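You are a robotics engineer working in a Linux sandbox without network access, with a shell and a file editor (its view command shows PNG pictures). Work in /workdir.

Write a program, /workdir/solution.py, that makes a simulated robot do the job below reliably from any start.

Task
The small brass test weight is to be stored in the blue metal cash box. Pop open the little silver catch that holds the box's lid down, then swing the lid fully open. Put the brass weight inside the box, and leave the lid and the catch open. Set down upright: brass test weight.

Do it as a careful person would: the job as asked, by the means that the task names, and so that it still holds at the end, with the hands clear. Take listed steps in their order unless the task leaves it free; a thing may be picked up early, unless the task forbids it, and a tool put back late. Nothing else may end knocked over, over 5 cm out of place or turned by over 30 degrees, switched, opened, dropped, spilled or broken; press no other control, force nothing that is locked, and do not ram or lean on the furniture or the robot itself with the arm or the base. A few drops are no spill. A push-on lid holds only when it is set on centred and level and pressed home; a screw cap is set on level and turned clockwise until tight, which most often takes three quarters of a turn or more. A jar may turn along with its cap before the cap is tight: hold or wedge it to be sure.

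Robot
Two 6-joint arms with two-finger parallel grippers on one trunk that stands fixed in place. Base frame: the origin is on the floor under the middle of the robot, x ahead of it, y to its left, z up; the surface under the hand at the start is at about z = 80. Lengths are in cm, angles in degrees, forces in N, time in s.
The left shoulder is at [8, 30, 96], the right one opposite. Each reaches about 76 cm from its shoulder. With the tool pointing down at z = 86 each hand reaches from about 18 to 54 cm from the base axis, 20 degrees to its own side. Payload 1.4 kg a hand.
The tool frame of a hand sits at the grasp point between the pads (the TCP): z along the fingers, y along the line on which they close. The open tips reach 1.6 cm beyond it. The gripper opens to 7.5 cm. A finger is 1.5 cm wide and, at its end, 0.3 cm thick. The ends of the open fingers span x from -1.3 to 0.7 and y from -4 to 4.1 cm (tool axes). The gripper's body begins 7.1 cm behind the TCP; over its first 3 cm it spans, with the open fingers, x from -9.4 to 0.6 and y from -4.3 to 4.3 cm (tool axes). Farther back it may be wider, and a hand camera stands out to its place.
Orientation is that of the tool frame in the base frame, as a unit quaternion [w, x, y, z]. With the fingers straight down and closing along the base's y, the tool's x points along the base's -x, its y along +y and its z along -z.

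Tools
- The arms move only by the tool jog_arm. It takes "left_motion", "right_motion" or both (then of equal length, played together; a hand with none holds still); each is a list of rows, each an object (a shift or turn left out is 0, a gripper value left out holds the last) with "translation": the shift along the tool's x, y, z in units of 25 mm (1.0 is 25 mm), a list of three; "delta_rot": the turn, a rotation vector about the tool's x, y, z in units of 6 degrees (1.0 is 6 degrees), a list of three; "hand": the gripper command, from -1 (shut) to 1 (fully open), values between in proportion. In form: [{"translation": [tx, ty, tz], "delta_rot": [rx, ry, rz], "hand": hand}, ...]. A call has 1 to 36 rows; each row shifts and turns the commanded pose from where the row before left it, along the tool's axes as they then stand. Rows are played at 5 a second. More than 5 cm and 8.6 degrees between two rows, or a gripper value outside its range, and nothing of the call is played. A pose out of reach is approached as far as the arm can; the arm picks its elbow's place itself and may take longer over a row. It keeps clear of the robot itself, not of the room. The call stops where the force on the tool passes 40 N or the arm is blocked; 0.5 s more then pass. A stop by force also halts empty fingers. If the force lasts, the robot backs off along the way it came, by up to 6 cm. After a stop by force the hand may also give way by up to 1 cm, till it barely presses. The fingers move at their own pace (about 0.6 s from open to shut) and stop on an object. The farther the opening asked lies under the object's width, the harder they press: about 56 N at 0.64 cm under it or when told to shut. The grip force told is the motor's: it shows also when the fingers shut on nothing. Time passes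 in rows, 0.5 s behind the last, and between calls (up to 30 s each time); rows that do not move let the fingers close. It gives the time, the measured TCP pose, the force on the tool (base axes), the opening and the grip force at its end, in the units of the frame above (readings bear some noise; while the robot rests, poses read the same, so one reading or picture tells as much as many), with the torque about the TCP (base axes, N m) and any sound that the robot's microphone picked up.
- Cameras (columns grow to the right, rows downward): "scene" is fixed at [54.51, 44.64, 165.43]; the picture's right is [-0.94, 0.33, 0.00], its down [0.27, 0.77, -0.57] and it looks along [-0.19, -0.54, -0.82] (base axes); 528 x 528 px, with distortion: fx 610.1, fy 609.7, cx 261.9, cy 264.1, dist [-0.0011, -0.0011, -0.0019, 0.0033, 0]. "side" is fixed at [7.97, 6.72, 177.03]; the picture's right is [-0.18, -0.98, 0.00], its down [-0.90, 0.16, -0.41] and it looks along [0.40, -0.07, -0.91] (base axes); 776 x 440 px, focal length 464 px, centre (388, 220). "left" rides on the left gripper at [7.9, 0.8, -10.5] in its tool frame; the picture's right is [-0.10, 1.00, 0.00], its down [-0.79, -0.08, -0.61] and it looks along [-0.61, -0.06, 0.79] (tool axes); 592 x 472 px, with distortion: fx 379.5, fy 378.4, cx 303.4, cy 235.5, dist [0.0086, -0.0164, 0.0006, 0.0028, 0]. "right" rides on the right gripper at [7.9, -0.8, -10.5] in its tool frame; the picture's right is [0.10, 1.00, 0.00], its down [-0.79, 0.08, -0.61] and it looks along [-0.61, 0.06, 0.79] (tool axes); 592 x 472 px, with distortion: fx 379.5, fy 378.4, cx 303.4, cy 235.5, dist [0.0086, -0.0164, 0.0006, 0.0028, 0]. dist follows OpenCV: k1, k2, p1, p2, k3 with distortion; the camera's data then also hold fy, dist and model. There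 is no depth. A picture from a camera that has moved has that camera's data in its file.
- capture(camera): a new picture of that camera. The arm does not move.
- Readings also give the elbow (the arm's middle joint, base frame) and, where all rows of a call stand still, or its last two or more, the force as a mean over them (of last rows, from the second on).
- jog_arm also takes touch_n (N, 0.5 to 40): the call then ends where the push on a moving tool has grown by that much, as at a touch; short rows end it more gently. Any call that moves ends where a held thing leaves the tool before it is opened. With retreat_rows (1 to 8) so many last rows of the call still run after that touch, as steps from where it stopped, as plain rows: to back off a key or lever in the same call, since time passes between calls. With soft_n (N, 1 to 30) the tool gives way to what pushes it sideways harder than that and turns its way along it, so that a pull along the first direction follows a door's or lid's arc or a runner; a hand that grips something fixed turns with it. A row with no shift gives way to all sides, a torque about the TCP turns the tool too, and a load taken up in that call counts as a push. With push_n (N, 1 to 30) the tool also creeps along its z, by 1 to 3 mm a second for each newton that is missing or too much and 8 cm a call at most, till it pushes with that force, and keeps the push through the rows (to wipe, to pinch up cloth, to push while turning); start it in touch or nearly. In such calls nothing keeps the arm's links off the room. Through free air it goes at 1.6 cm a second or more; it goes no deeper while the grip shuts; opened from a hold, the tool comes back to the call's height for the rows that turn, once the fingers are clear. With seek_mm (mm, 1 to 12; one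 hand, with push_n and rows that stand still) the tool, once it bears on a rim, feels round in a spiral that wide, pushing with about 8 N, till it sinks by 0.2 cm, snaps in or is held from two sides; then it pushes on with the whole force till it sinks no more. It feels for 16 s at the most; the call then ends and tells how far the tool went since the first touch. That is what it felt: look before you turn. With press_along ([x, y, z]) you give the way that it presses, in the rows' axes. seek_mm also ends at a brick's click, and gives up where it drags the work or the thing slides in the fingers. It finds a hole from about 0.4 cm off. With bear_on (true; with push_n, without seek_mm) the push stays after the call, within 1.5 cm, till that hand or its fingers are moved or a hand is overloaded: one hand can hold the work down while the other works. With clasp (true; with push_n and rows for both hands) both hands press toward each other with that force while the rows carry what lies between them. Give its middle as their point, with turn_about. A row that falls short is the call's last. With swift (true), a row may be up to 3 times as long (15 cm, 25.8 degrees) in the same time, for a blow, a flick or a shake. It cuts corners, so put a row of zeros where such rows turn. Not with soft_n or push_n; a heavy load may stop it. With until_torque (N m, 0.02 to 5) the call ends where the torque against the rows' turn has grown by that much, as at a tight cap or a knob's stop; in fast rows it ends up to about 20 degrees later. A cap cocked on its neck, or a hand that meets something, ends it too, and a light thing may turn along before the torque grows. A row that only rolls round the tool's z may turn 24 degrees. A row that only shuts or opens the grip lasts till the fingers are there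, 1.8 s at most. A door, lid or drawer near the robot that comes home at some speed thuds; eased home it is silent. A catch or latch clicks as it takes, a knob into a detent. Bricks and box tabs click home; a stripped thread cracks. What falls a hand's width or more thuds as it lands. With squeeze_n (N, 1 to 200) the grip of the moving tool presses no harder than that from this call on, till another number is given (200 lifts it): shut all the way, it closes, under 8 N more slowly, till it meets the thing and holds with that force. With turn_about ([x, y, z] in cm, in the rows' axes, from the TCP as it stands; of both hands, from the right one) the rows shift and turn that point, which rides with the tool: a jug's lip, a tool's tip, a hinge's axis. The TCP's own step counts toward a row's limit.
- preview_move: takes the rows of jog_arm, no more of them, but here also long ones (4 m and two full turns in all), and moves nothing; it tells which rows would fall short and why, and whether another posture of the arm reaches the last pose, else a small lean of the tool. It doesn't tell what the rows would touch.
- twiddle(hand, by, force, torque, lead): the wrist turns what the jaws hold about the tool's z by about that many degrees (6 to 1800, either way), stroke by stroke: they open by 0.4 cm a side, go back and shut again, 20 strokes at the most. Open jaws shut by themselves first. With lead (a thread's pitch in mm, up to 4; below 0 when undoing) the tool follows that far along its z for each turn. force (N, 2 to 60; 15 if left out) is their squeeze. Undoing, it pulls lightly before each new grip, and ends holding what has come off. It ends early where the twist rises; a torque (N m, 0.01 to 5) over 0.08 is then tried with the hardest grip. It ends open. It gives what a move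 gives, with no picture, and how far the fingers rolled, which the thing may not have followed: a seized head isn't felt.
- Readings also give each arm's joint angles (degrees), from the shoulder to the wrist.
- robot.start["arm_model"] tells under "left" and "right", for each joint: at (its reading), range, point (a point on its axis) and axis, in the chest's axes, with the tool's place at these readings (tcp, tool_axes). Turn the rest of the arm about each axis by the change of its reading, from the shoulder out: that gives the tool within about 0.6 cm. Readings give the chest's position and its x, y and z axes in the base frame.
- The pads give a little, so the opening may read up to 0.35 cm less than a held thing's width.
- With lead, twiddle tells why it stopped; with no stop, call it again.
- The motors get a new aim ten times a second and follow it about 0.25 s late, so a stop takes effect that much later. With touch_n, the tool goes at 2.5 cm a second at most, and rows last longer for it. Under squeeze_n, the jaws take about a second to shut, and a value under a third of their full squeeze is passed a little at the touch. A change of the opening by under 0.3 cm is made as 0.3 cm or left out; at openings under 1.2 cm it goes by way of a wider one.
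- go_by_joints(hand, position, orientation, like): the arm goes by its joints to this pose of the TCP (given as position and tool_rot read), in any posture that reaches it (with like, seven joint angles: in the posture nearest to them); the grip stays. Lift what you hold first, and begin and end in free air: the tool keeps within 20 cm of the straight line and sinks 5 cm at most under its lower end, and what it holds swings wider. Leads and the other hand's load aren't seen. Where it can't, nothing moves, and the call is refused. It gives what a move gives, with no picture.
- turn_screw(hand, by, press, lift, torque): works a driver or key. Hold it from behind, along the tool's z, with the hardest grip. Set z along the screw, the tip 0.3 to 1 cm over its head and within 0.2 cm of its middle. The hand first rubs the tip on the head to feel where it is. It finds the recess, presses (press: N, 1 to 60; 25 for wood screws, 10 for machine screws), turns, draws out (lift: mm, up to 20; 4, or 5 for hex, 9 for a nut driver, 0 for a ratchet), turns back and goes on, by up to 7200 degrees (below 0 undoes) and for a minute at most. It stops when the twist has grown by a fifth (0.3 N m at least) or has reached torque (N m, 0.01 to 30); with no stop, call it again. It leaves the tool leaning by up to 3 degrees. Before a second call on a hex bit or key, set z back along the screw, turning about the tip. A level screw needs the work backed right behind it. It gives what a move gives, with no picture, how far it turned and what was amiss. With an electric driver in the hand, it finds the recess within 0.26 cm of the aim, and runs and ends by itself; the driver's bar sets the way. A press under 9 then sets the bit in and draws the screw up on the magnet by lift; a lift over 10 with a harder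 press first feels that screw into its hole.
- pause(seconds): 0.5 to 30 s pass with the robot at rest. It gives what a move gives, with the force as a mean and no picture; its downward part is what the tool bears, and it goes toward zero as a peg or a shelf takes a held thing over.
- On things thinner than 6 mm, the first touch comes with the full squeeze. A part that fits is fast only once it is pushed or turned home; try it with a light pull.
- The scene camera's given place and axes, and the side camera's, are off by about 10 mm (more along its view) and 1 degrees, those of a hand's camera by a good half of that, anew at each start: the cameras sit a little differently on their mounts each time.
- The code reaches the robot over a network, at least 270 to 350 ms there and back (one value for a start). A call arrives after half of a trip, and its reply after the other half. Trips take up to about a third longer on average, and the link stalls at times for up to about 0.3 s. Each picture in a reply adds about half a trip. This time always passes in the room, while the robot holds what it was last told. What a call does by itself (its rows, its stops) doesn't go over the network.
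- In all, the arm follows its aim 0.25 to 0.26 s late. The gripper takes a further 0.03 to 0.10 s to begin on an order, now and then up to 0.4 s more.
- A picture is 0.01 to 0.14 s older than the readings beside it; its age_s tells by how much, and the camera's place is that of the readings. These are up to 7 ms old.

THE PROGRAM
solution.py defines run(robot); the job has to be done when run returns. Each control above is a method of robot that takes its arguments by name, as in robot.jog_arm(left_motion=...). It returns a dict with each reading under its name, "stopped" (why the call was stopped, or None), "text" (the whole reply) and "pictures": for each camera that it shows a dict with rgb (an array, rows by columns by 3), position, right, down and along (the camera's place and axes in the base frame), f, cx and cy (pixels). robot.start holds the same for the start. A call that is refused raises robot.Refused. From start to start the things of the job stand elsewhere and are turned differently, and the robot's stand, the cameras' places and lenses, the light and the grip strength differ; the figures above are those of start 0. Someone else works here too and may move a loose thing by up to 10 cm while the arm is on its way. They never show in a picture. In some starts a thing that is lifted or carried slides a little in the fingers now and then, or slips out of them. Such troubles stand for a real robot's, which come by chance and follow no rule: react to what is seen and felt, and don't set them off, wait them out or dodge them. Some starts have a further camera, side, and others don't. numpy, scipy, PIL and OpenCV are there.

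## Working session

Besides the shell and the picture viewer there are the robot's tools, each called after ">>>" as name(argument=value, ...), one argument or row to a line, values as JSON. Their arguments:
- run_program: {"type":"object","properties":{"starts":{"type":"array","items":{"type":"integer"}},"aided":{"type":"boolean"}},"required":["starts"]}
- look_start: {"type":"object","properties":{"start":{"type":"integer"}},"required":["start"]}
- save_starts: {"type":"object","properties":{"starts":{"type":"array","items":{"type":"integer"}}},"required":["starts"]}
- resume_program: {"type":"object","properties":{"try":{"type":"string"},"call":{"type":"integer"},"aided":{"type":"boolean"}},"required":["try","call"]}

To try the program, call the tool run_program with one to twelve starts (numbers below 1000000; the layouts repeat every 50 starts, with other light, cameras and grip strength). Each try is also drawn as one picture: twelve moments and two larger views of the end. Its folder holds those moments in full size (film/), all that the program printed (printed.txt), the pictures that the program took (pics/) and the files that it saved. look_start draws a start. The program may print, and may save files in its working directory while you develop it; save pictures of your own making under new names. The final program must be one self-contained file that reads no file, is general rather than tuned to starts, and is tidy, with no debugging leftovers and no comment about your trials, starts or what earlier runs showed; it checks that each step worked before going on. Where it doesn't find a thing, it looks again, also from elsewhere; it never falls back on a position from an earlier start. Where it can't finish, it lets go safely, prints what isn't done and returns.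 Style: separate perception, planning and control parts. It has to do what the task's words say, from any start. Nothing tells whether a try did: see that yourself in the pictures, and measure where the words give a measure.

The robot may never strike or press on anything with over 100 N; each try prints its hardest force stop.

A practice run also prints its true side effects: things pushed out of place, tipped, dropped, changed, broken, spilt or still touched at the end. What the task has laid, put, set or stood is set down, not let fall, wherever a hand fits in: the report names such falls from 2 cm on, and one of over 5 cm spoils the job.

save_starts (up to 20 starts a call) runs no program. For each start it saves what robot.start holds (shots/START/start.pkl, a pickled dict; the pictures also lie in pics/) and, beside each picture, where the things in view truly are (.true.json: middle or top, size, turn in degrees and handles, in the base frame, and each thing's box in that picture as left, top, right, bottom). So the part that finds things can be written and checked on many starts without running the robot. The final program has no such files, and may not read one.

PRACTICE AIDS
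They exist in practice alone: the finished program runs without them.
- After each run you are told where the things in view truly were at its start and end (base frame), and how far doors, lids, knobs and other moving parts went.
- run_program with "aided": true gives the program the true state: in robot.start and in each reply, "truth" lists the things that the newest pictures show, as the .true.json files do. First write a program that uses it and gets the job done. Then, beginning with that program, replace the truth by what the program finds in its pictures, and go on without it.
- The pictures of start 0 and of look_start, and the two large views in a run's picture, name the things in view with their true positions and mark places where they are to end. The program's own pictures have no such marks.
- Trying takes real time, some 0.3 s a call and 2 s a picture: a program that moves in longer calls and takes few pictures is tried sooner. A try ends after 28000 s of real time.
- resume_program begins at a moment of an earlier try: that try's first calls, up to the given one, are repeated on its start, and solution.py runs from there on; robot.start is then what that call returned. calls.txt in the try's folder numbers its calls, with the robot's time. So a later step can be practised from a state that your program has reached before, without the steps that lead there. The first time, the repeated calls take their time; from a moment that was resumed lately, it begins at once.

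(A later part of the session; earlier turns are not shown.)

```bash
cd /workdir; cat src/a_geometry.py src/b_perception.py
```

```text
"""Opens the cash box's catch and lid and stands the brass test weight inside it.

The file has four parts: geometry (frames and shapes), perception, planning and control.
Lengths are in cm and angles in degrees. The box frame has its origin under the middle of the
box, x to the right of someone who faces the catch, y toward the hinge and z up.
"""
import copy
import itertools
import math

import cv2
import numpy as np
from scipy.ndimage import map_coordinates
from scipy.spatial.distance import cdist
from scipy.spatial.transform import Rotation

# ======================================================================================
# Geometry
# ======================================================================================

SIDES = ("left", "right")
X, Y, Z = np.eye(3)


def unit(v):
    v = np.asarray(v, float)
    return v / np.maximum(np.linalg.norm(v, axis=-1, keepdims=True), 1e-12)


def norm(v):
    return np.linalg.norm(v, axis=-1)


def rotation(vector):
    """Rotation matrices for rotation vectors in degrees."""
    vector = np.asarray(vector, float)
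    matrices = Rotation.from_rotvec(np.radians(vector.reshape(-1, 3))).as_matrix()
    return matrices.reshape(vector.shape[:-1] + (3, 3))


def rotation_vector(matrix):
    vectors = np.degrees(Rotation.from_matrix(matrix.reshape(-1, 3, 3)).as_rotvec())
    return vectors.reshape(matrix.shape[:-2] + (3,))


def turn(axis, degrees):
    return rotation(np.asarray(degrees, float)[..., None] * axis)


def pose(R=np.eye(3), p=(0.0, 0.0, 0.0)):
    R, p = np.asarray(R, float), np.asarray(p, float)
    T = np.zeros(np.broadcast_shapes(R.shape[:-2], p.shape[:-1]) + (4, 4))
    T[..., :3, :3], T[..., :3, 3], T[..., 3, 3] = R, p, 1.0
    return T


def rotate(R, v):
    return (R @ np.asarray(v, float)[..., None])[..., 0]


def inverse(T):
    R = np.swapaxes(T[..., :3, :3], -1, -2)
    return pose(R, -rotate(R, T[..., :3, 3]))


def apply(T, points):
    """Points (..., n, 3) moved by the poses T (..., 4, 4)."""
    return np.asarray(points, float) @ np.swapaxes(T[..., :3, :3], -1, -2) + T[..., None, :3, 3]


def at(T, point):
    """One point moved by the poses T."""
    return rotate(T[..., :3, :3], point) + T[..., :3, 3]


def shifted(T, shift):
    return pose(T[..., :3, :3], T[..., :3, 3] + shift)


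def holding(R, local, point):
    """The pose with rotation R that has its own point `local` at `point`."""
    return pose(R, np.asarray(point, float) - rotate(R, local))


def turn_about(point, axis, degrees):
    return holding(turn(axis, degrees), point, point)


def nudge(T, change, centre):
    """T shifted by change[:3] and turned by change[3:] about a point, all in its outer frame."""
    change = np.asarray(change, float)
    return holding(rotation(change[..., 3:]), centre, centre + change[..., :3]) @ T


def blend(A, B, share):
    """Poses on the straight way from A to B."""
    share = np.asarray(share, float)[..., None]
    spin = rotation_vector(A[:3, :3].T @ B[:3, :3])
    return pose(A[:3, :3] @ rotation(share * spin), A[:3, 3] + share * (B[:3, 3] - A[:3, 3]))


def line(A, B, step=1.0, angle=4.0):
    """Poses from A (left out) to B, at most `step` and `angle` apart."""
    spin = norm(rotation_vector(A[:3, :3].T @ B[:3, :3]))
    count = max(1, math.ceil(max(norm(B[:3, 3] - A[:3, 3]) / step, spin / angle)))
    return blend(A, B, np.arange(1, count + 1) / count)


def through(poses, step=0.5):
    """Closely spaced poses on straight ways through some poses."""
    return np.concatenate([[poses[0]]] + [line(A, B, step) for A, B in zip(poses, poses[1:])])


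def heading(T):
    return math.degrees(math.atan2(T[1, 0], T[0, 0]))


def wrap(degrees):
    return (degrees + 180.0) % 360.0 - 180.0


def grid(*axes):
    return np.stack(np.meshgrid(*axes, indexing="ij"), -1).reshape(-1, len(axes)).astype(float)


def scatter(count, *ranges):
    low, high = np.array(ranges, float).T
    return np.random.default_rng(count).uniform(low, high, (count, len(ranges)))


def evolve(judge, seeds, spread, rounds=6, size=240):
    """Improves the best of the seeds by random changes. Returns the best numbers and their score."""
    random = np.random.default_rng(0)
    crowd, scores = seeds, judge(seeds)
    for number in range(rounds):
        best = np.argsort(-scores)[:max(3, size // (6 + 4 * number))]
        changes = random.normal(size=(size, crowd.shape[1])) * spread * 0.15 ** (number / rounds)
        children = crowd[random.choice(best, size)] + changes * (random.random(changes.shape) < 0.6)
        crowd, scores = np.r_[crowd[best], children], np.r_[scores[best], judge(children)]
    return crowd[scores.argmax()], scores.max()


class Block:
    """A cuboid between two corners of a frame."""

    def __init__(self, low, high, frame=np.eye(4)):
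        self.low, self.high, self.frame = np.array(low, float), np.array(high, float), frame
        self.middle, self.half = (self.low + self.high) / 2, (self.high - self.low) / 2

    def moved(self, T):
        return Block(self.low, self.high, T @ self.frame)

    def grown(self, margin):
        return Block(self.low - margin, self.high + margin, self.frame)

    def corners(self):
        return apply(self.frame, grid(*zip(self.low, self.high)))

    def distance(self, points):
        """Signed distance of points (..., 3) from the surface."""
        back = inverse(self.frame)
        local = back[:3, :3] @ points.reshape(-1, 3).T + (back[:3, 3] - self.middle)[:, None]
        beyond = np.abs(local) - self.half[:, None]
        outside = np.sqrt((np.maximum(beyond, 0.0) ** 2).sum(0))
        return (outside + np.minimum(beyond.max(0), 0.0)).reshape(points.shape[:-1])

    def hides(self, eye, points, slack=0.15):
        """Whether the block lies between the eye and the points."""
        back = inverse(self.frame)
        origin = at(back, eye)
        ray = apply(back, points) - origin
        ray = np.where(np.abs(ray) < 1e-9, 1e-9, ray)
        a, b = (self.low - origin) / ray, (self.high - origin) / ray
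        enter, leave = np.minimum(a, b).max(-1), np.maximum(a, b).min(-1)
        return (enter < leave) & (leave > 0) & (enter < 1 - slack / norm(ray))


# ---- The cash box and the weight ----

BODY = Block((-12, -8, 0), (12, 8, 7.5))
LID = Block((-12, -8, 7.52), (12, 8, 8.15))
SHUT_BOX = Block((-12, -8, 0), (12, 8, 8.15))
TAB = Block((4.05, -7.35, 8.15), (9.0, -6.7, 10.0))
PIN = Block((-0.28, -9.27, 7.55), (0.28, -8.0, 8.02))
HOOK_ARM = Block((-1.2, -8.9, 4.0), (-0.55, -8.35, 8.2))
HOOK_BAR = Block((-1.2, -8.9, 8.2), (0.7, -8.35, 8.85))
HUB = Block((-0.75, -8.87, 4.05), (0.75, -8.1, 5.5))
WING = Block((-0.37, -10.48, 3.45), (0.37, -8.87, 6.15))
CATCH = (HOOK_ARM, HOOK_BAR, HUB, WING)
CATCH_PIVOT = np.array([0.0, -8.5, 4.8])
HINGE = np.array([0.0, 8.0, 7.8])
CATCH_OPEN, LID_OPEN = 80.0, 105.0
WALL, FLOOR = 0.4, 0.3
WALLS = (Block((-12, -8, 0), (12, WALL - 8, 7.5)), Block((-12, 8 - WALL, 0), (12, 8, 7.5)),
         Block((-12, -8, 0), (WALL - 12, 8, 7.5)), Block((12 - WALL, -8, 0), (12, 8, 7.5)))
INSIDE = Block((WALL - 12, WALL - 8, FLOOR), (12 - WALL, 8 - WALL, 7.5))
WEIGHT = Block((-1.95, -1.95, 0), (1.95, 1.95, 6.1))
WEIGHT_RADIUS, WEIGHT_CORE = 1.95, np.array([0.0, 0.0, 2.6])
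# The weight's body, neck and knob, each as rings of a radius at a height.
WEIGHT_RINGS = (((1.95, 0.05), (1.95, 4.0), (0.7, 4.7)), ((0.65, 4.7), (0.65, 5.4)), ((0.7, 5.2), (1.2, 5.6), (1.15, 6.1)))


def lid_frame(degrees):
    return turn_about(HINGE, -X, degrees)


def catch_frame(degrees):
    return turn_about(CATCH_PIVOT, -Y, degrees)


def standing(place):
    """Poses of the weight that stands upright at places on a surface."""
    return pose(p=place)


def lying(place, direction):
    """Poses of the weight that lies at places on a surface, with its knob toward a direction."""
    return holding(turn(Z, direction) @ turn(Y, 90.0), WEIGHT_CORE, np.asarray(place, float) + WEIGHT_RADIUS * Z)


def rest_change(before, after):
    """The shift, and for a lying weight the turn on its surface, that takes it from one pose at rest to another."""
    headings = [math.degrees(math.atan2(T[1, 2], T[0, 2])) for T in (before, after)]
    spin = headings[1] - headings[0] if max(before[2, 2], after[2, 2]) < 0.5 else 0.0
    return holding(turn(Z, spin), at(before, WEIGHT_CORE), at(after, WEIGHT_CORE))


def is_like(weight, other, distance):
    """Whether two poses of the weight have about the same axis, and are within a distance."""
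    return weight[:3, 2] @ other[:3, 2] > 0.9 and norm(at(weight - other, WEIGHT_CORE)) < distance


def is_in_box(weight, box):
    return BODY.distance(at(inverse(box) @ weight, WEIGHT_CORE)) < 0


# ---- The robot ----

TIP = np.array([0.1, 0.0, 1.55])
FULL_WIDTH = 7.5
# Sections through a finger: z, then the x of its slanted side, then its thickness.
FINGER = np.array([(1.55, -0.45, 0.28), (0.2, -1.75, 0.52), (-1.1, -2.95, 0.78), (-3.0, -4.7, 1.55),
                   (-4.95, -6.7, 2.35), (-6.0, -9.2, 2.4), (-7.1, -9.2, 2.4)])
FINGER_BACK = 0.7


def chain(a, b, radius, spacing=None):
    """Spheres (x, y, z, r) along a line."""
    a, b = np.array(a, float), np.array(b, float)
    count = math.ceil(norm(b - a) / (spacing or 0.8 * radius)) + 1
    return np.c_[np.linspace(a, b, count), np.full(count, radius)]


def finger_points(width):
    """Points (x, y, z, 0) on the surface of both fingers, dense near the tips."""
    points = []
    for z in (1.55, 1.1, 0.6, 0.1, -0.5, -1.1, -2.0, -3.0, -4.0, -4.95, -6.0, -7.1):
        slant, thick = (np.interp(-z, -FINGER[:, 0], FINGER[:, k]) for k in (1, 2))
        count = min(5, 2 + int((FINGER_BACK - slant) / 0.9))
        for x in np.linspace(slant, FINGER_BACK, count):
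            for y in (width / 2 + thick,) + ((width / 2,) if width > 1.0 else ()):
                points += [(x, y, z, 0.0), (x, -y, z, 0.0)]
    return np.array(points)


def fingertip_skin(spacing=0.33, length=4.4):
    """Points all over the ends of the shut fingers, with a small allowance."""
    points = []
    for z in np.arange(TIP[2], TIP[2] - length, -spacing):
        slant, thick = (np.interp(-z, -FINGER[:, 0], FINGER[:, k]) + more for k, more in ((1, -0.2), (2, 0.08)))
        xs = np.linspace(slant, FINGER_BACK, min(8, 2 + round((FINGER_BACK - slant) / spacing / 1.5)))
        ys = np.linspace(-thick, thick, 2 + round(1.5 * thick / spacing))[1:-1]
        points += [(x, y, z) for x in xs for y in (-thick, thick)] + [(x, y, z) for x in xs[[0, -1]] for y in ys]
    return np.array(points)


SKIN = fingertip_skin()
HAND_SPHERES = np.concatenate(
    [chain((x, -4.0, -8.3), (x, 4.0, -8.3), 1.4, 2.0) for x in (-0.7, -3.2, -5.7, -8.1)]
    + [chain((-4.4, 0, -11), (-4.4, 0, -14), 3.1), chain((-8.2, 0, -11), (-8.2, 0, -11), 1.9),
       chain((-1.5, 0, -12.7), (8.0, 0, -11.5), 1.0, 1.3), chain((8.7, 0, -11.6), (8.7, 0, -11.6), 2.2)])
WRIST_SPHERES = np.concatenate([chain((-6.3, 0, 7.4), (0.3, 0, 7.4), 3.6), chain((-4.8, 0, 4), (-4.8, 0, 4), 2.6),
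                                chain((0, -1, 0), (0, 1, 0), 3.4), chain((0, 0, 3), (0, 0, 3), 3.0)])
FOREARM_SPHERES = np.concatenate([chain((-5.8, 0, 6), (-5.8, 0, 24.5), 3.5), chain((0, -1.6, 0), (0, 1.6, 0), 3.6),
                                  chain((-6, -1.6, 5), (-6, 1.6, 5), 4.0)])
UPPER_ARM_SPHERES = chain((0, 0, 12), (0, 0, 24), 3.6)
MOVING_JOINTS = [0, 1, 3, 4, 5, 6]
LEAST_BEND = 9.0


class Arm:
    """Kinematics and shape of one arm, in the base frame. Joint vectors hold the readings of the six moving joints."""

    def __init__(self, start, side):
        model = start["arm_model"][side]
        chest = pose(np.array(start["chest axes"], float).T, start["chest position"])
        axes = np.array(model["axis"], float)[MOVING_JOINTS] @ chest[:3, :3].T
        points = apply(chest, np.array(model["point"], float)[MOVING_JOINTS])
        tcp = at(chest, model["tcp"])
        for j in range(5, -1, -1):
            back = turn_about(points[j], unit(axes[j]), -model["at"][MOVING_JOINTS[j]])
            axes[j + 1:] = axes[j + 1:] @ back[:3, :3].T
            points[j + 1:] = apply(back, points[j + 1:])
            tcp = at(back, tcp)
        self.side = side
        self.limits = np.array(model["range"], float)[MOVING_JOINTS]
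        self.sign = np.sign(axes[0, 2])
        self.base = np.array([points[0, 0], points[0, 1], points[1, 2]])
        self.shoulder = points[1, 0] - points[0, 0]
        self.upper = points[2, 2] - points[1, 2]
        self.fore = (points[3] - points[2]) * (1, 0, 1)
        self.straight = -math.degrees(math.atan2(self.fore[0], self.fore[2]))
        self.wrist = points[4, 2] - points[3, 2]
        self.reach = np.array([tcp[0] - points[5, 0], 0.0, abs(tcp[1] - points[4, 1])])
        self.offsets, self.seat = np.zeros(6), np.eye(4)

    def corrected(self, errors):
        """The same arm with six joint offsets, and a shift and a turn of the whole arm."""
        arm = copy.copy(self)
        arm.offsets, arm.seat = errors[:6], nudge(np.eye(4), errors[6:], self.base)
        return arm

    def frames(self, q):
        """Frames of the upper arm, forearm, wrist and tool."""
        q = np.moveaxis(q + self.offsets, -1, 0)
        upper = self.seat @ pose(turn(Z, self.sign * q[0]), self.base) @ pose(turn(Y, q[1]), self.shoulder * X)
        fore = upper @ pose(turn(Y, q[2]), self.upper * Z)
        wrist = fore @ pose(turn(Y, q[3]), self.fore)
        R = turn(X, self.sign * (q[4] - 90.0)) @ turn(Z, self.sign * q[5])
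        return upper, fore, wrist, wrist @ pose(R, self.wrist * Z + rotate(R, self.reach))

    def tool(self, q):
        return self.frames(q)[3]

    def solve(self, T):
        """Joints for tool poses, or for the nearest ones, and the room left to the next limit (below 0: out of reach)."""
        T = inverse(self.seat) @ T
        centre = at(T, -self.reach) - self.base
        yaw = np.degrees(np.arctan2(centre[..., 1], centre[..., 0]))
        R = turn(Z, -yaw) @ T[..., :3, :3]
        pitch = np.degrees(np.arctan2(R[..., 0, 2], R[..., 2, 2]))
        pitch = (pitch + 60.0) % 360.0 - 60.0
        lean = -np.degrees(np.arcsin(np.clip(R[..., 1, 2], -1, 1)))
        rest = turn(X, -lean) @ turn(Y, -pitch) @ R
        roll = np.degrees(np.arctan2(rest[..., 1, 0], rest[..., 0, 0]))
        out = norm(centre[..., :2]) - self.shoulder - self.wrist * np.sin(np.radians(pitch))
        up = centre[..., 2] - self.wrist * np.cos(np.radians(pitch))
        fore, span = norm(self.fore), np.hypot(out, up)
        cosine = (span ** 2 - self.upper ** 2 - fore ** 2) / (2 * self.upper * fore)
        bend = np.arccos(np.clip(cosine, -1, math.cos(math.radians(LEAST_BEND))))
        shoulder = np.degrees(np.arctan2(out, up) - np.arctan2(fore * np.sin(bend), self.upper + fore * np.cos(bend)))
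        elbow = np.degrees(bend) + self.straight
        q = np.stack([self.sign * yaw, shoulder, elbow, pitch - shoulder - elbow,
                      90.0 + self.sign * lean, self.sign * roll], -1) - self.offsets
< truncated lines 355-754 >
        evidence.append((scores - 0.04 * (shifts ** 2).sum(-1)).max())
    return np.array(evidence) * min(1.0, 0.25 + catch_aspect(eye))


def catch_aspect(eyes):
    """How well eyes in the box's frame can tell the catch's angle: 0 from its edge, 1 from aslant, 2 from its front."""
    front = -unit(eyes - CATCH_PIVOT - 2.0 * Z + 0.5 * Y)[..., 1]
    return np.minimum(np.abs(front) / 0.35, 1.0) + np.clip(front / 0.6, 0.0, 1.0)


def counter_edge(views, cameras, box):
    """How far ahead of the robot the light counter begins against the dark floor; at the latest, it does at the box."""
    ahead, across = box[0, 3] + np.arange(-32.0, -3.0, 0.5), np.arange(-35.0, 45.0)
    points, steps = grid(ahead, across, (TABLE,)).reshape(len(ahead), -1, 3), 0.0
    for view, camera in zip(views, cameras):
        near, far = (view.project(points + shift * X, inverse(camera)) for shift in (-1.5, 1.5))
        step = view.nearest(view.colour[..., 2], far) - view.nearest(view.colour[..., 2], near)
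        steps = steps + (np.clip(step, -0.8, 0.8) * view.shows(near) * view.shows(far)).sum(-1)
    steps = np.convolve(steps, np.ones(5) / 5, "same")
    return ahead[steps.argmax()] if steps.max() > 6.0 else apply(box, BODY.corners())[:, 0].min()


def brass_map(view):
    """From 0 to 1, how much each pixel looks like brass."""
    red, green, blue = np.moveaxis(view.colour, -1, 0)
    yellow = np.clip(((red + green) / 2 - blue - 0.08) / 0.25, 0, 1)
    return yellow * np.clip(np.minimum(0.62 - (red - green), red - green + 0.25) / 0.12, 0, 1) * view.free


class WeightMatcher:
    """Tells how well poses of the weight, near a point in the camera's frame, cover the brass in a picture."""

    PARTS = [np.array([(r * math.cos(a), r * math.sin(a), z) for r, z in rings for a in np.radians(np.arange(0, 360, 20))])
             for rings in WEIGHT_RINGS]
    SIZE, REACH = 96, 6.5

    def __init__(self, view, centre, hiders):
        self.view, self.middle = view, view.project(centre)
        self.step = 2 * self.REACH * view.focal[0] / norm(centre) / (centre[2] / norm(centre)) ** 1.5 / self.SIZE
        offsets = (grid(*[np.arange(self.SIZE)] * 2)[:, ::-1] - self.SIZE / 2) * self.step
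        pixels = self.middle + offsets
        shown = view.shows(pixels)
        brass = view.nearest(brass_map(view), pixels) * shown
        points = view.rays(pixels) * norm(centre)
        for block in hiders:
            shown &= ~block.hides(np.zeros(3), points) | (brass > 0.5)
        self.shown, self.brass = shown.astype(np.float32), (brass * shown).astype(np.float32)

    def cover(self, poses):
        """For each pose, the pixels that the weight covers."""
        masks = np.zeros((len(poses), self.SIZE, self.SIZE), np.uint8)
        for part in self.PARTS:
            corners = ((self.view.project(part, poses) - self.middle) / self.step + self.SIZE / 2) * 16
            for mask, points in zip(masks, np.rint(corners).astype(np.int32)):
                cv2.fillConvexPoly(mask, cv2.convexHull(points), 1, shift=4)
        return masks.reshape(len(poses), -1).astype(np.float32)

    def match(self, poses):
        """1 where the weight covers all the brass and nothing else; what is hidden counts for little."""
        masks = self.cover(poses)
        shown = masks @ self.shown
        return 2 * (masks @ self.brass) / (shown + self.brass.sum() + 0.08 * (masks.sum(-1) - shown) + 1.0)

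    def fit(self, place, spread, loose):
        """The best pose that `place` makes of some numbers, and its match. Numbers cost the less the looser they are."""
        def judge(numbers):
            return self.match(place(numbers)) - 0.01 * ((numbers / loose) ** 2).sum(-1)

        seeds = scatter(300, *[(-2 * width, 2 * width) for width in spread])
        numbers, score = evolve(judge, seeds, 0.4 * np.array(spread), rounds=7, size=90)
        return place(numbers[None])[0], score


def find_weight(view, camera, box, lid, allowed, bias, axis=Z):
    """Looks for the weight at points that a function allows. Returns its pose and match.

    It is taken to stand unless lying matches better by `bias`, or it is seen to lie along its former axis.
    """
    back, best = inverse(camera), (None, 0.0)
    hiders = [block.moved(back @ box) for block in solid_parts(lid)]
    blobs = cv2.morphologyEx((brass_map(view) > 0.5).astype(np.uint8), cv2.MORPH_CLOSE, np.ones((5, 5), np.uint8))
    _, _, sizes, middles = cv2.connectedComponentsWithStats(blobs)
    rays = view.rays(middles) @ camera[:3, :3].T
    ranges = (camera[2, 3] - TABLE - 2.8) / np.maximum(-rays[:, 2], 0.05)
    points = camera[:3, 3] + ranges[:, None] * rays
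    shares = sizes[:, cv2.CC_STAT_AREA] * (ranges / view.focal[0]) ** 2 / 20.0
    likely = np.flatnonzero((shares > 0.15) & (shares < 4.0) & allowed(points))
    for index in sorted(likely, key=lambda index: abs(math.log(shares[index])))[:4]:
        matcher = WeightMatcher(view, at(back, points[index]), hiders)
        inside = BODY.distance(at(inverse(box), points[index])) < 0
        foot = np.array([points[index, 0], points[index, 1], TABLE + FLOOR * inside])
        upright = matcher.fit(lambda x: back @ standing(foot + x), (1.0, 1.0, 0.3), (20, 20, 0.7))
        toppled = matcher.fit(lambda x: back @ lying(foot + x[:, :3], x[:, 3]), (0.6, 0.6, 0.3, 90), (20, 20, 0.7, 1e6))
        as_before = (camera @ toppled[0])[:3, 2] @ axis > 0.9
        relative, score = upright if upright[1] > toppled[1] - (-0.04 if as_before else bias) else toppled
        pixels = view.project(np.concatenate(WeightMatcher.PARTS), relative)
        if score > best[1] and ((pixels > 0) & (pixels < view.size)).all(-1).mean() > 0.6:
            best = (camera @ relative, score)
    return best


def find_load(view, mount, grasp):
    """The pose of the tool in the frame of the weight that it holds, starting from a guess, and the match."""
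    guess, back = inverse(grasp), inverse(mount)
    centre = at(guess, WEIGHT_CORE)
    matcher = WeightMatcher(view, at(back, centre), ())
    relative, score = matcher.fit(lambda x: back @ nudge(guess, np.c_[x[:, :3], 0 * x[:, 3], x[:, 3], 0 * x[:, 3]], centre),
                                  (0.5, 0.1, 0.5, 8.0), (0.7, 0.2, 0.7, 10.0))
    return inverse(mount @ relative), score


class Tracker:
    """A Kalman filter over the box's place, the place where it belongs, and the errors of arms and fixed cameras."""

    ARM_SPREAD = (0.4, 0.8, 0.6, 1.8, 1.0, 2.0, 0.5, 0.4, 0.5, 0.4, 0.6, 0.1)
    ARM_DRIFT = np.array([0.0, 0.0, 0.0, 0.4, 0.3, 0.4, 0.15, 0.15, 0.15, 0.0, 0.0, 0.0])
    CAMERA_SPREAD = (1.0, 1.0, 1.3, 0.8, 0.8, 0.8)
    FIT_ERROR = np.array([0.03, 0.03, 0.03, 0.12, 0.12, 0.12])

    def __init__(self, arms, fixed):
        self.arms, self.fixed, self.mounts, self.last_joints = arms, fixed, {}, {}
        spreads, self.slots = [1.0] * 6, {"box": slice(0, 3), "home": slice(3, 6)}
        for name in list(arms) + list(fixed):
            spread = self.ARM_SPREAD if name in arms else self.CAMERA_SPREAD
            self.slots[name] = slice(len(spreads), len(spreads) + len(spread))
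            spreads += spread
        self.state, self.covariance = np.zeros(len(spreads)), np.diag(spreads) ** 2

    def box(self, state=None, slot="box"):
        x, y, yaw = (self.state if state is None else state)[self.slots[slot]]
        return pose(turn(Z, yaw), (x, y, TABLE))

    def arm(self, side, state=None):
        return self.arms[side].corrected((self.state if state is None else state)[self.slots[side]].copy())

    def camera(self, name, joints=None, state=None):
        if name in self.arms:
            return self.arm(name, state).tool(joints) @ self.mounts[name]
        errors = (self.state if state is None else state)[self.slots[name]]
        return nudge(self.fixed[name], errors, self.fixed[name][:3, 3])

    def loosen(self, name, spread):
        self.covariance[self.slots[name], self.slots[name]] += np.diag(spread) ** 2

    def put_box(self, box, spread=(2.0, 2.0, 3.0)):
        self.state[:3] = box[0, 3], box[1, 3], heading(box)
        self.covariance[:3, :] = self.covariance[:, :3] = 0.0
        self.loosen("box", spread)

    def mark_home(self):
        self.state[3:6] = self.state[:3]
        self.covariance[3:6, :] = self.covariance[:3, :]
        self.covariance[:, 3:6] = self.covariance[:, :3]

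    def move_box(self, move):
        """Takes the box to a pose in its present frame."""
        self.state[:3] += np.r_[self.box()[:2, :3] @ move[:3, 3], heading(move)]

    def observe(self, view, lids, catch=None, doubt=(0.0, 0.0, 0.0)):
        """Fits the box at some lid angles, and takes in the best fit if it is good. Returns it and its lid angle.

        `doubt` tells how far the box may have been moved meanwhile.
        """
        name, joints = view.name, view.joints
        if name in self.arms:
            moved = norm(joints - self.last_joints.get(name, joints))
            self.loosen(name, self.ARM_DRIFT * min(1.0, 0.2 + moved / 60))
            self.last_joints[name] = joints
        covariance = self.covariance.copy()
        covariance[:3, :3] += np.diag(doubt) ** 2
        states = self.state + np.r_[[np.zeros(len(self.state))], 1e-3 * np.eye(len(self.state))]
        cameras = np.array([inverse(self.box(state)) @ self.camera(name, joints, state) for state in states])
        changes = cameras[1:] @ inverse(cameras[0])
        slopes = np.c_[at(changes, BODY.middle) - BODY.middle, rotation_vector(changes[:, :3, :3])].T / 1e-3
        expected = slopes @ covariance @ slopes.T + np.diag(self.FIT_ERROR) ** 2
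        fit, lid = max(((fit_box(view, cameras[0], expected, lid, box_fittings(lid, catch)), lid) for lid in lids),
                       key=lambda pair: pair[0].merit + 0.1 * (pair[1] == LID_OPEN))
        fit.surprise = math.sqrt(fit.change @ np.linalg.solve(expected, fit.change))
        if fit.is_good():
            gain = covariance @ slopes.T @ np.linalg.inv(expected)
            self.state += gain @ fit.change
            self.covariance = covariance - gain @ (expected - fit.covariance) @ gain.T
        return fit, lid


class Scene:
    """What is known of the things, and how pictures correct it.

    `seen_catch` is the catch's angle where it is sure enough to help in fitting the box.
    `touched` tells that the robot has been at the box since it was last seen.
    """

    GOOD_MATCH = 0.62

    def __init__(self, tracker):
        self.tracker, self.edge, self.facing_sure, self.touched = tracker, None, False, False
        self.catch, self.seen_catch, self.lid = 0.0, 0.0, 0.0
        self.weight, self.dropped = None, False

    @property
    def box(self):
        return self.tracker.box()

    @property
    def home(self):
        """The place where the box belongs, in the box's frame."""
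        return inverse(self.box) @ self.tracker.box(slot="home")

    def camera(self, view):
        return self.tracker.camera(view.name, view.joints)

    def is_near_home(self, shift, spin):
        return norm(self.home[:3, 3]) < shift and abs(heading(self.home)) < spin

    def note_seen(self, home):
        """Where someone else has moved the box since `home` held, it belongs at its new place."""
        if not self.touched and norm((self.home - home)[:3, 3]) > 3.5:
            moved = self.box @ home
            self.tracker.state[3:6] = moved[0, 3], moved[1, 3], heading(moved)
        self.touched = False

    def find_box(self, views):
        """Looks for the box anywhere in some pictures. Returns whether it is found."""
        found = []
        for lid in (self.lid, LID_OPEN if self.lid < 50 else 0.0, 70.0, 35.0):
            found += [(view, lid) + search_box(view, self.camera(view), lid) for view in views]
            _, lid, box, fit = max(found, key=lambda entry: entry[3].merit)
            if self.catch < 20 or fit.merit > 2.2:
                break
        if not fit.is_good():
            return False
        if lid < 1:
            votes = [facing_evidence(view, fit.relative) * np.sign(other[:3, 0] @ box[:3, 0])
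                     for view, angle, other, fit in found if angle < 1 and fit.is_good() and norm((other - box)[:3, 3]) < 7]
            facing = box[:3, 0] @ self.box[:3, 0] if self.facing_sure else sum(votes)
            box = box @ pose(turn(Z, 180.0 * (facing < 0)))
        lids, home = LID_ANGLES if lid > 0 or (self.touched and self.catch >= 20) else (lid,), self.home
        self.tracker.put_box(box)
        self.lid = max((self.tracker.observe(view, lids) for view in views), key=lambda pair: pair[0].merit)[1]
        self.note_seen(home)
        if self.edge is None:
            self.tracker.mark_home()
            self.edge = counter_edge(views, [self.camera(view) for view in views], self.box)
        return True

    def see_box(self, view, lids=None, doubt=(0.05, 0.05, 0.2)):
        """Corrects the box's pose, and the lid's angle among some, from a hand camera's picture. Returns the fit."""
        home = self.home
        view.cover_brass()
        for spread in (doubt, (1.5, 1.5, 4.0), (4.0, 4.0, 8.0)):
            fit, lid = self.tracker.observe(view, lids or (self.lid,), self.seen_catch, spread)
            if fit.is_good():
                self.lid = lid
                self.note_seen(home)
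                break
        if not self.facing_sure and self.lid < 1 and fit.support > 0.5:
            self.facing_sure = True
            if facing_evidence(view, fit.relative) < 0:
                self.tracker.state[[2, 5]] += 180.0
        return fit

    def read_catch(self, view, fit):
        """Weighs a picture against the angle that the catch is expected at."""
        evidence = catch_evidence(view, fit.relative, self.lid)
        self.catch = CATCH_ANGLES[(evidence - np.minimum(((CATCH_ANGLES - self.catch) / 25) ** 2, 1.5)).argmax()]
        self.seen_catch = self.catch if evidence.max() > 4 else None

    def find_weight(self, views):
        """Looks for the weight anywhere on the free part of the counter or in the box. Returns whether its place is known."""
        def allowed(points):
            return (points[:, 0] > self.edge - 4) & (points[:, 0] < self.edge + 38) & (np.abs(points[:, 1]) < 60)

        weight, match = max((find_weight(view, self.camera(view), self.box, self.lid, allowed, 0.05 if self.dropped else 0.2)
                             for view in views), key=lambda pair: pair[1])
        if match > self.GOOD_MATCH:
            self.weight = weight
        return self.weight is not None

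    def see_weight(self, view, reach=12.0):
        """The weight's pose near where it was, from a hand camera's picture, or None."""
        centre = at(self.weight, WEIGHT_CORE)
        weight, match = find_weight(view, self.camera(view), self.box, self.lid, lambda points: norm(points - centre) < reach,
                                    0.05 if self.dropped else 0.1, self.weight[:3, 2])
        return weight if match > self.GOOD_MATCH else None
```

```bash
cd /workdir; sed -n 350,364p src/a_geometry.py; sed -n 1,395p src/b_perception.py
```

```text
        bend = np.arccos(np.clip(cosine, -1, math.cos(math.radians(LEAST_BEND))))
        shoulder = np.degrees(np.arctan2(out, up) - np.arctan2(fore * np.sin(bend), self.upper + fore * np.cos(bend)))
        elbow = np.degrees(bend) + self.straight
        q = np.stack([self.sign * yaw, shoulder, elbow, pitch - shoulder - elbow,
                      90.0 + self.sign * lean, self.sign * roll], -1) - self.offsets
        room = np.minimum(q - self.limits[:, 0], self.limits[:, 1] - q).min(-1)
        return q, np.minimum(room, 8.0 * (self.upper + fore - span))

    def spheres(self, q, width):
        """Centres (..., n, 3) and radii (n) that cover the arm; the fingers' points come first."""
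        upper, fore, wrist, tool = self.frames(q)
        parts = ((tool, finger_points(width)), (tool, HAND_SPHERES), (wrist, WRIST_SPHERES),
                 (fore, FOREARM_SPHERES), (upper, UPPER_ARM_SPHERES))
        return (np.concatenate([apply(T, s[:, :3]) for T, s in parts], -2),
                np.concatenate([s[:, 3] for _, s in parts]))


# ======================================================================================
# Perception
# ======================================================================================

TABLE = 80.0
# One finger's outline as its hand camera sees it, from the pad's plane: back edge, then slanted edge.
FINGER_OUTLINE = (np.array([(0.65, 2.38, -6.68), (0.68, 2.34, -4.94), (0.67, 0.75, -1.11), (0.70, 0.26, 1.55)]),
                  np.array([(0.68, 0.0, 1.55), (-0.40, 0.0, 1.55), (-1.70, 0.02, 0.21), (-5.76, 0.31, -4.19)]))


def camera_pose(picture):
    axes = np.stack([picture["right"], picture["down"], picture["along"]], 1)
    return pose(Rotation.from_matrix(axes).as_matrix(), picture["position"])


class View:
    """A picture with its camera, and the joints of the arm that carries it.

    Points are given in the camera's frame unless a pose comes with them.
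    """

    def __init__(self, picture, name, joints=None):
        self.name, self.joints, self.rgb, self.frame = name, joints, np.asarray(picture["rgb"]), camera_pose(picture)
        self.focal = np.array([picture["f"], picture.get("fy", picture["f"])], float)
        self.centre = np.array([picture["cx"], picture["cy"]], float)
        self.distortion = np.array(picture.get("dist", np.zeros(5)), float)
        self.size = np.array(self.rgb.shape[1::-1])
        self.colour = np.log(cv2.GaussianBlur(self.rgb.astype(np.float32), (0, 0), 0.8) + 16.0)
        self.blue = self.colour[..., 2] - 0.7 * self.colour[..., 0] - 0.3 * self.colour[..., 1]
        self.free = np.ones(self.rgb.shape[:2], np.uint8)

    def project(self, points, T=None):
        points = points if T is None else apply(T, points)
        depth = points[..., 2:]
        x, y = np.moveaxis(np.clip(points[..., :2] / np.maximum(depth, 0.5), -20, 20), -1, 0)
        k1, k2, p1, p2, k3 = self.distortion
        r = np.minimum(x * x + y * y, 1.5)
        gain = 1 + r * (k1 + r * (k2 + r * k3))
        near = r < 1.5
        bent = np.stack([x * gain + near * (2 * p1 * x * y + p2 * (r + 2 * x * x)),
                         y * gain + near * (p1 * (r + 2 * y * y) + 2 * p2 * x * y)], -1)
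        return bent * self.focal + self.centre

    def rays(self, pixels):
        """Directions in the camera's frame."""
        matrix = np.array([[self.focal[0], 0, self.centre[0]], [0, self.focal[1], self.centre[1]], [0, 0, 1]])
        flat = cv2.undistortPoints(np.asarray(pixels, float).reshape(-1, 1, 2), matrix, self.distortion)[:, 0]
        return unit(np.c_[flat, np.ones(len(flat))]).reshape(np.shape(pixels)[:-1] + (3,))

    def nearest(self, image, pixels):
        index = np.clip(np.rint(pixels), 0, self.size - 1).astype(np.intp)
        return image[index[..., 1], index[..., 0]]

    def shows(self, pixels):
        inside = ((pixels > 2) & (pixels < self.size - 3)).all(-1)
        return inside & (self.nearest(self.free, pixels) > 0)

    def smooth(self, pixels):
        where = [pixels[..., 1], pixels[..., 0]]
        return np.stack([map_coordinates(self.colour[..., c], where, order=1, mode="nearest") for c in range(3)], -1)

    def fill(self, image, points, value):
        """Paints the convex outline of some points."""
        hull = cv2.convexHull(np.rint(self.project(points) * 16).astype(np.int32))
        cv2.fillConvexPoly(image, hull, value, shift=4)

    def cover_spheres(self, centres, radii):
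        for centre, radius in zip(centres, radii):
            if centre[2] > radius + 1.0:
                pixel = self.project(centre)
                cv2.circle(self.free, tuple(int(v) for v in pixel), int(radius * self.focal[0] / centre[2]) + 1, 0, -1)

    def cover_brass(self):
        self.free &= 1 - cv2.dilate(cv2.morphologyEx((brass_map(self) > 0.5).astype(np.uint8), cv2.MORPH_OPEN,
                                                     np.ones((5, 5), np.uint8)), np.ones((11, 11), np.uint8))

    def cover_hand(self, mount, width):
        """Masks the gripper that carries this camera."""
        back = inverse(mount)
        for sign in (-1, 1):
            sections = [[(x, sign * (width / 2 + y), z) for x in (slant, FINGER_BACK) for y in (-0.1, thick)]
                        for z, slant, thick in FINGER]
            for near, far in zip(sections, sections[1:]):
                self.fill(self.free, apply(back, near + far), 0)
        self.fill(self.free, apply(back, grid((-9.4, 0.9), (-max(4.4, width / 2 + 2.4), max(4.4, width / 2 + 2.4)),
                                              (-10.0, -6.8))), 0)
        self.free = cv2.erode(self.free, np.ones((9, 9), np.uint8))


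class Outline:
    """Sample points on the edges of a model, each with its edge's direction and a step into the part."""

    def __init__(self, points, along, inward, rim):
        self.points, self.along, self.inward, self.rim = points, along, inward, rim

    def __len__(self):
        return len(self.points)

    def pick(self, chosen):
        return Outline(self.points[chosen], self.along[chosen], self.inward[chosen], self.rim[chosen])

    def plus(self, other):
        return Outline(np.r_[self.points, other.points], np.r_[self.along, other.along],
                       np.r_[self.inward, other.inward], np.r_[self.rim, other.rim])

    def in_picture(self, view, T):
        """Pixels of the points, and unit normals that point out of the part."""
        pixels = view.project(self.points, T)
        along = unit(view.project(self.points + 0.05 * self.along, T) - pixels)
        normals = along[..., ::-1] * (-1, 1)
        inward = view.project(self.points + 0.05 * self.inward, T) - pixels
        return pixels, np.where((normals * inward).sum(-1, keepdims=True) > 0, -normals, normals)


def block_outline(blocks, eye, spacing, hiders=()):
    """The edges of blocks that an eye sees; `rim` marks those with nothing of the blocks behind them."""
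    found = [np.zeros((0, 10))]
    for block in blocks:
        local, R = at(inverse(block.frame), eye) - block.middle, block.frame[:3, :3]
        for a, sb, sc in itertools.product(range(3), (-1, 1), (-1, 1)):
            b, c = (a + 1) % 3, (a + 2) % 3
            facing = int(local[b] * sb > block.half[b]) + int(local[c] * sc > block.half[c])
            count = round(2 * block.half[a] / spacing)
            if facing and count:
                points = np.zeros((count, 3))
                points[:, a] = ((np.arange(count) + 0.5) / count * 2 - 1) * block.half[a]
                points[:, b], points[:, c] = sb * block.half[b], sc * block.half[c]
                inward = -sb * R[:, b] - sc * R[:, c]
                found.append(np.c_[apply(block.frame, points + block.middle), np.tile(R[:, a], (count, 1)),
                                   np.tile(inward, (count, 1)), np.full(count, facing == 1)])
    table = np.concatenate(found)
    outline = Outline(table[:, :3], table[:, 3:6], table[:, 6:9], table[:, 9] > 0)
    hidden = np.zeros(len(outline), bool)
    beyond = eye + 3.0 * (outline.points - 0.1 * outline.inward - eye)
    for block in tuple(blocks) + tuple(hiders):
        hidden |= block.grown(-0.03).hides(eye, outline.points)
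    for block in blocks:
        outline.rim &= ~block.hides(eye, beyond)
    return outline.pick(~hidden)


def find_edges(view, pixels, normals, reach):
    """The strongest colour step within `reach` pixels along each normal: its offset and its size."""
    steps = np.arange(-reach - 1.0, reach + 1.01, 0.5)
    profile = view.smooth(pixels[:, None] + steps[:, None] * normals[:, None])
    size = norm(profile[:, 4:] - profile[:, :-4])
    best = np.clip((size * (1 - 0.35 * (steps[2:-2] / reach) ** 2)).argmax(1), 1, size.shape[1] - 2)
    before, peak, after = (size[np.arange(len(best)), best + k] for k in (-1, 0, 1))
    fraction = np.clip((before - after) / np.minimum(before + after - 2 * peak, -1e-6) / 2, -1, 1)
    return steps[2:-2][best] + 0.5 * fraction, np.where(peak >= np.maximum(before, after) * 0.9, peak, 0.0)


def align(view, outline, place, x, spread, reaches=(5, 3, 2, 2)):
    """Fits the numbers x, of which `place` makes the outline's pose, to the picture's edges.

    The prior of x is 0 with the given spread. Returns x, its covariance, and how surely each
    point of the outline lies on an edge.
    """
    x = np.array(x, float)
    for reach in reaches:
        pixels, normals = outline.in_picture(view, place(x))
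        offsets, sizes = find_edges(view, pixels, normals, reach)
        trust = view.shows(pixels) * np.clip((sizes - 0.04) / 0.12, 0, 1)
        targets = pixels + offsets[:, None] * normals
        for _ in range(3):
            tried = view.project(outline.points, place(x + np.r_[[np.zeros(len(x))], 1e-3 * np.eye(len(x))]))
            errors = ((tried - targets) * normals).sum(-1)
            slopes = (errors[1:] - errors[0]) / 1e-3
            weights = trust / (1 + (errors[0] / (0.35 * reach)) ** 2) / 10.0
            information = (slopes * weights) @ slopes.T + np.diag(1.0 / spread ** 2)
            x -= np.linalg.solve(information, slopes @ (weights * errors[0]) + x / spread ** 2)
    return x, np.linalg.inv(information), trust * (np.abs(errors[0]) < 1.3)


def calibrate_mount(views, mount, width):
    """Where a hand camera truly sits, from the fingers in its pictures. Returns the pose and its support."""
    rows = []
    for sign, (edge, inward) in itertools.product((-1, 1), zip(FINGER_OUTLINE, (-Y, Y))):
        for a, b in zip(edge, edge[1:]):
            count = max(4, round(3.5 * norm(b - a)))
            for share in (np.arange(count) + 0.5) / count:
                if (a + share * (b - a))[2] > -5.6:
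                    row = np.array([a + share * (b - a) + width / 2 * Y, unit(b - a), inward])
                    rows.append(row * (1, sign, 1))
    points, along, inward = np.moveaxis(np.array(rows), 1, 0)
    outline = Outline(points, along, inward, np.ones(len(points), bool))

    def place(x):
        return inverse(nudge(mount, x, mount[:3, 3]))

    shifts = np.c_[grid(*[np.arange(-2.1, 2.11, 0.15)] * 3), np.zeros((29 ** 3, 3))]
    sparse = outline.pick(slice(None, None, 3))
    best = (mount, 0.0)
    for view in views:
        normals = 4.0 * sparse.in_picture(view, inverse(mount))[1]
        pixels = view.project(sparse.points, place(shifts))
        light = view.colour[..., 2]
        step = view.nearest(light, pixels + normals) - view.nearest(light, pixels - normals)
        x = shifts[np.clip(step, -0.3, 0.5).sum(-1).argmax()]
        x, _, on_edge = align(view, outline, place, x, np.array([0.6] * 3 + [0.4] * 3), (7, 5, 3, 2, 2))
        if on_edge.mean() > best[1]:
            best = (inverse(place(x)), on_edge.mean())
    return best


def box_blocks(lid):
    """The box's big parts at a lid angle."""
    return (SHUT_BOX,) if lid < 1.0 else (BODY, LID.moved(lid_frame(lid)))


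def solid_parts(lid):
    """The parts of the box that hide things."""
    return box_blocks(lid) if lid < 1.0 else WALLS + box_blocks(lid)[1:]


def box_fittings(lid, catch=None):
    """The box's small silver parts; the catch is among them where its angle is known."""
    parts = [block.moved(lid_frame(lid)) for block in (TAB, PIN)]
    return tuple(parts + ([] if catch is None else [block.moved(catch_frame(catch)) for block in CATCH]))


def edge_steps(view, outline, T, gap):
    """For poses T and the outline's points: the colour step across it, the gain in blue, and whether it is in view."""
    pixels, normals = outline.in_picture(view, T)
    inner, outer = pixels - gap * normals, pixels + gap * normals
    step = np.clip(norm(view.nearest(view.colour, inner) - view.nearest(view.colour, outer)) / 0.4, 0, 1)
    bluer = np.clip((view.nearest(view.blue, inner) - view.nearest(view.blue, outer)) / 0.2, -0.5, 1)
    return step, bluer, view.shows(inner) & view.shows(outer)


def box_contrast(view, outline, T, gap):
    """How well the poses T put the box's outline between blue and less blue, and its creases on steps."""
    step, bluer, shown = edge_steps(view, outline, T, gap)
    return np.where(shown, np.where(outline.rim, 0.75 * bluer + 0.25 * step, 0.5 * step), 0.25).mean(-1)


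def fitting_contrast(view, outline, T, gap):
    """How well the poses T put the outline of silver parts on colour steps."""
    step, _, shown = edge_steps(view, outline, T, gap)
    return np.where(shown, step, 0.4).sum(-1) / max(len(outline), 12)


def edge_support(view, outline, T, reach=1.5):
    """The share of an outline's points in view that lie on an edge, and how many are in view."""
    pixels, normals = outline.in_picture(view, T)
    shown = view.shows(pixels)
    if not shown.any():
        return 0.0, 0
    _, sizes = find_edges(view, pixels[shown], normals[shown], reach)
    return float(np.clip((sizes - 0.05) / 0.25, 0, 1).mean()), int(shown.sum())


def lid_agreement(view, relative, lid):
    """Above 0 where the creases inside the box show if its lid is open, and do not show if it is shut."""
    rows = []
    for a, b in itertools.combinations(INSIDE.corners(), 2):
        if (a != b).sum() == 1 and min(a[2], b[2]) == FLOOR:
            rows += [(point, unit(b - a), INSIDE.middle - a) for point in np.linspace(a, b, round(2 * norm(b - a)))]
    creases, eye = Outline(*np.moveaxis(np.array(rows), 1, 0), None), inverse(relative)[:3, 3]
    pixels, normals = creases.in_picture(view, relative)
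    opening = Block((-10.8, -6.8, 7.7), (10.8, 6.8, 7.9))
    cover = LID.moved(lid_frame(lid)) if lid > 0 else TAB
    shown = view.shows(pixels) & opening.hides(eye, creases.points) & ~cover.grown(0.5).hides(eye, creases.points)
    if not shown.any():
        return 0.0
    a, b, c, d = (view.smooth(pixels[shown] + step * normals[shown]).mean(-1) for step in (-7.5, -2.5, 2.5, 7.5))
    hollow = np.clip(np.abs(c - b - (d - c + b - a) / 2) / 0.1, 0, 1).mean()
    return (hollow - 0.4) * min(1.0, shown.sum() / 50) * (1 if lid > 0 else -1)


def distinct(candidates, scores, count, apart):
    """The best candidates that differ by more than `apart` in some number."""
    kept = []
    for index in np.argsort(-scores)[:3000]:
        if all((np.abs(candidates[index] - other) > apart).any() for other in kept):
            kept.append(candidates[index])
            if len(kept) == count:
                break
    return np.array(kept)


class BoxFit:
    """A pose of the box in a camera's frame, and the change of the camera's pose that gives it.

    `quality` rates the pose; `merit` also rates the lid's angle that was assumed.
    """

    def __init__(self, relative, change, covariance, support, contrast, detail):
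        self.relative, self.change, self.covariance = relative, change, covariance
        self.support, self.contrast, self.detail = support, contrast, detail
        self.quality = self.merit = support + contrast + detail
        self.surprise = 0.0

    def is_good(self):
        return (self.support > 0.5 and self.contrast > 0.2 and self.detail > 0.35
                and self.quality > 1.4 + 0.1 * max(self.surprise - 3.0, 0.0))


def fit_box(view, camera, covariance, lid, fittings=()):
    """Finds the box in a picture, from a guess of the camera's pose in the box's frame and its covariance."""
    root, blocks = np.linalg.cholesky(covariance), box_blocks(lid)

    def place(x):
        return inverse(nudge(camera, x @ root.T, BODY.middle))

    def outlines_at(x, spacing):
        eye = inverse(place(x))[:3, 3]
        return block_outline(blocks, eye, spacing, fittings), block_outline(fittings, eye, spacing / 3, blocks)

    random = np.random.default_rng(1)
    big, small = outlines_at(np.zeros(6), 2.4)
    scale = view.focal[0] / max(norm(camera[:3, 3]), 15.0)
    crowd = random.normal(size=(3000, 6)) * 1.4
    for gap, width in ((1.0, 0.35), (0.7, 0.2), (0.45, 0.12), (0.3, 0.07), (0.2, 0.04)):
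        poses = place(crowd)
        scores = (box_contrast(view, big, poses, max(2.0, gap * scale)) - 0.003 * (crowd ** 2).sum(-1)
                  + 0.4 * fitting_contrast(view, small, poses, max(1.5, 0.3 * gap * scale)))
        parents = crowd[np.argsort(-scores)[:int(200 * gap)]]
        crowd = parents[random.integers(len(parents), size=1200)] + random.normal(size=(1200, 6)) * width
    fits = []
    for x in np.r_[distinct(parents, -np.arange(len(parents)), 4, 0.25), [np.zeros(6)]]:
        big, small = outlines_at(x, 0.6)
        x, spread, on_edge = align(view, big.plus(small.pick(small.rim)), place, x, np.ones(6), (8, 5, 3, 2, 2))
        shown = view.shows(view.project(big.points, place(x))).sum()
        detail, count = edge_support(view, small, place(x))
        fits.append(BoxFit(place(x), root @ x, root @ spread @ root.T,
                           on_edge[:len(big)].sum() / max(shown, 0.25 * len(big)), box_contrast(view, big, place(x), 3.0),
                           (detail * count + 0.55 * 20) / (count + 20)))
    fit = max(fits, key=lambda fit: fit.quality)
    fit.merit += lid_agreement(view, fit.relative, lid)
    return fit


def search_box(view, camera, lid):
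    """Looks all over the counter for the box. Returns its pose there, and the fit."""
    places = grid(np.arange(20.0, 95.0, 1.5), np.arange(-55.0, 55.0, 1.5), (TABLE,))
    back = inverse(camera)
    core = view.project(places[:, None] + grid((-4, 0, 4), (-4, 0, 4), (6,)), back)
    blue = np.where(view.shows(core), view.nearest(view.blue, core), 0.0).mean(-1)
    places = places[np.argsort(-blue)[:500]]
    guesses, scores = [], []
    for yaw in np.arange(0.0, 180.0 if lid < 1.0 else 360.0, 6.0):
        boxes = pose(turn(Z, yaw), places)
        outline = block_outline(box_blocks(lid), at(inverse(boxes[0]), camera[:3, 3]), 3.0)
        guesses.append(np.c_[places, np.full(len(places), yaw)])
        scores.append(box_contrast(view, outline, back @ boxes, 1.2 * view.focal[0] / norm(camera[:3, 3] - places[0])))
    covariance = np.diag([1.6, 1.6, 1.2, 1.0, 1.0, 5.0]) ** 2
    fits = [fit_box(view, inverse(pose(turn(Z, guess[3]), guess[:3])) @ camera, covariance, lid)
            for guess in distinct(np.concatenate(guesses), np.concatenate(scores), 4, np.array([3, 3, 1, 15]))]
    fit = max(fits, key=lambda fit: fit.quality)
    box = camera @ fit.relative
    return pose(turn(Z, heading(box)), (box[0, 3], box[1, 3], TABLE)), fit


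def facing_evidence(view, relative):
    """Above 0 where the tab and the catch show on the side that the pose calls the front."""
    votes = []
    for T in (relative, relative @ pose(turn(Z, 180.0))):
        parts = [edge_support(view, block_outline(blocks, inverse(T)[:3, 3], 0.25, (SHUT_BOX,)), T)
                 for blocks in ((TAB,), (HOOK_BAR, WING))]
        votes.append(sum((share - 0.35) * min(1.0, count / 25) for share, count in parts))
    return votes[0] - votes[1]


LID_ANGLES = (LID_OPEN, 100.0, 95.0, 89.0, 80.0, 68.0, 55.0, 42.0, 28.0, 14.0, 0.0)
CATCH_ANGLES = np.arange(0.0, CATCH_OPEN + 1, 2.0)


def catch_evidence(view, relative, lid):
    """How well the picture agrees with each of CATCH_ANGLES."""
    eye = inverse(relative)[:3, 3]
    others = box_blocks(lid) + box_fittings(lid)
    known = view.project(block_outline(others, eye, 0.04).points, relative)
    taken = np.ones(view.free.shape, np.uint8)
    taken[tuple(np.clip(np.rint(known), 0, view.size - 1).astype(int).T[::-1])] = 0
    taken = cv2.distanceTransform(taken, cv2.DIST_L2, 3) < 2.5
    shifts = grid(*[np.arange(-3.0, 3.1, 1.0)] * 2)
    evidence = []
    for angle in CATCH_ANGLES:
        outline = block_outline([block.moved(catch_frame(angle)) for block in (HOOK_ARM, HOOK_BAR, WING)], eye, 0.12,
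                                others + (HUB.moved(catch_frame(angle)),))
        pixels, normals = outline.in_picture(view, relative)
        counts = view.shows(pixels) & ~view.nearest(taken, pixels)
        pixels = pixels + shifts[:, None]
        across, along = (norm(view.nearest(view.colour, pixels + step) - view.nearest(view.colour, pixels - step))
                         for step in (1.3 * normals, 1.3 * normals[:, ::-1] * (-1, 1)))
        across = np.clip((across - along) / 0.25, 0, 1)
        scores = ((across - 0.25) * counts * np.where(outline.rim, 1.0, 0.5)).sum(-1) * 0.12
        evidence.append((scores - 0.04 * (shifts ** 2).sum(-1)).max())
    return np.array(evidence) * min(1.0, 0.25 + catch_aspect(eye))


def catch_aspect(eyes):
```

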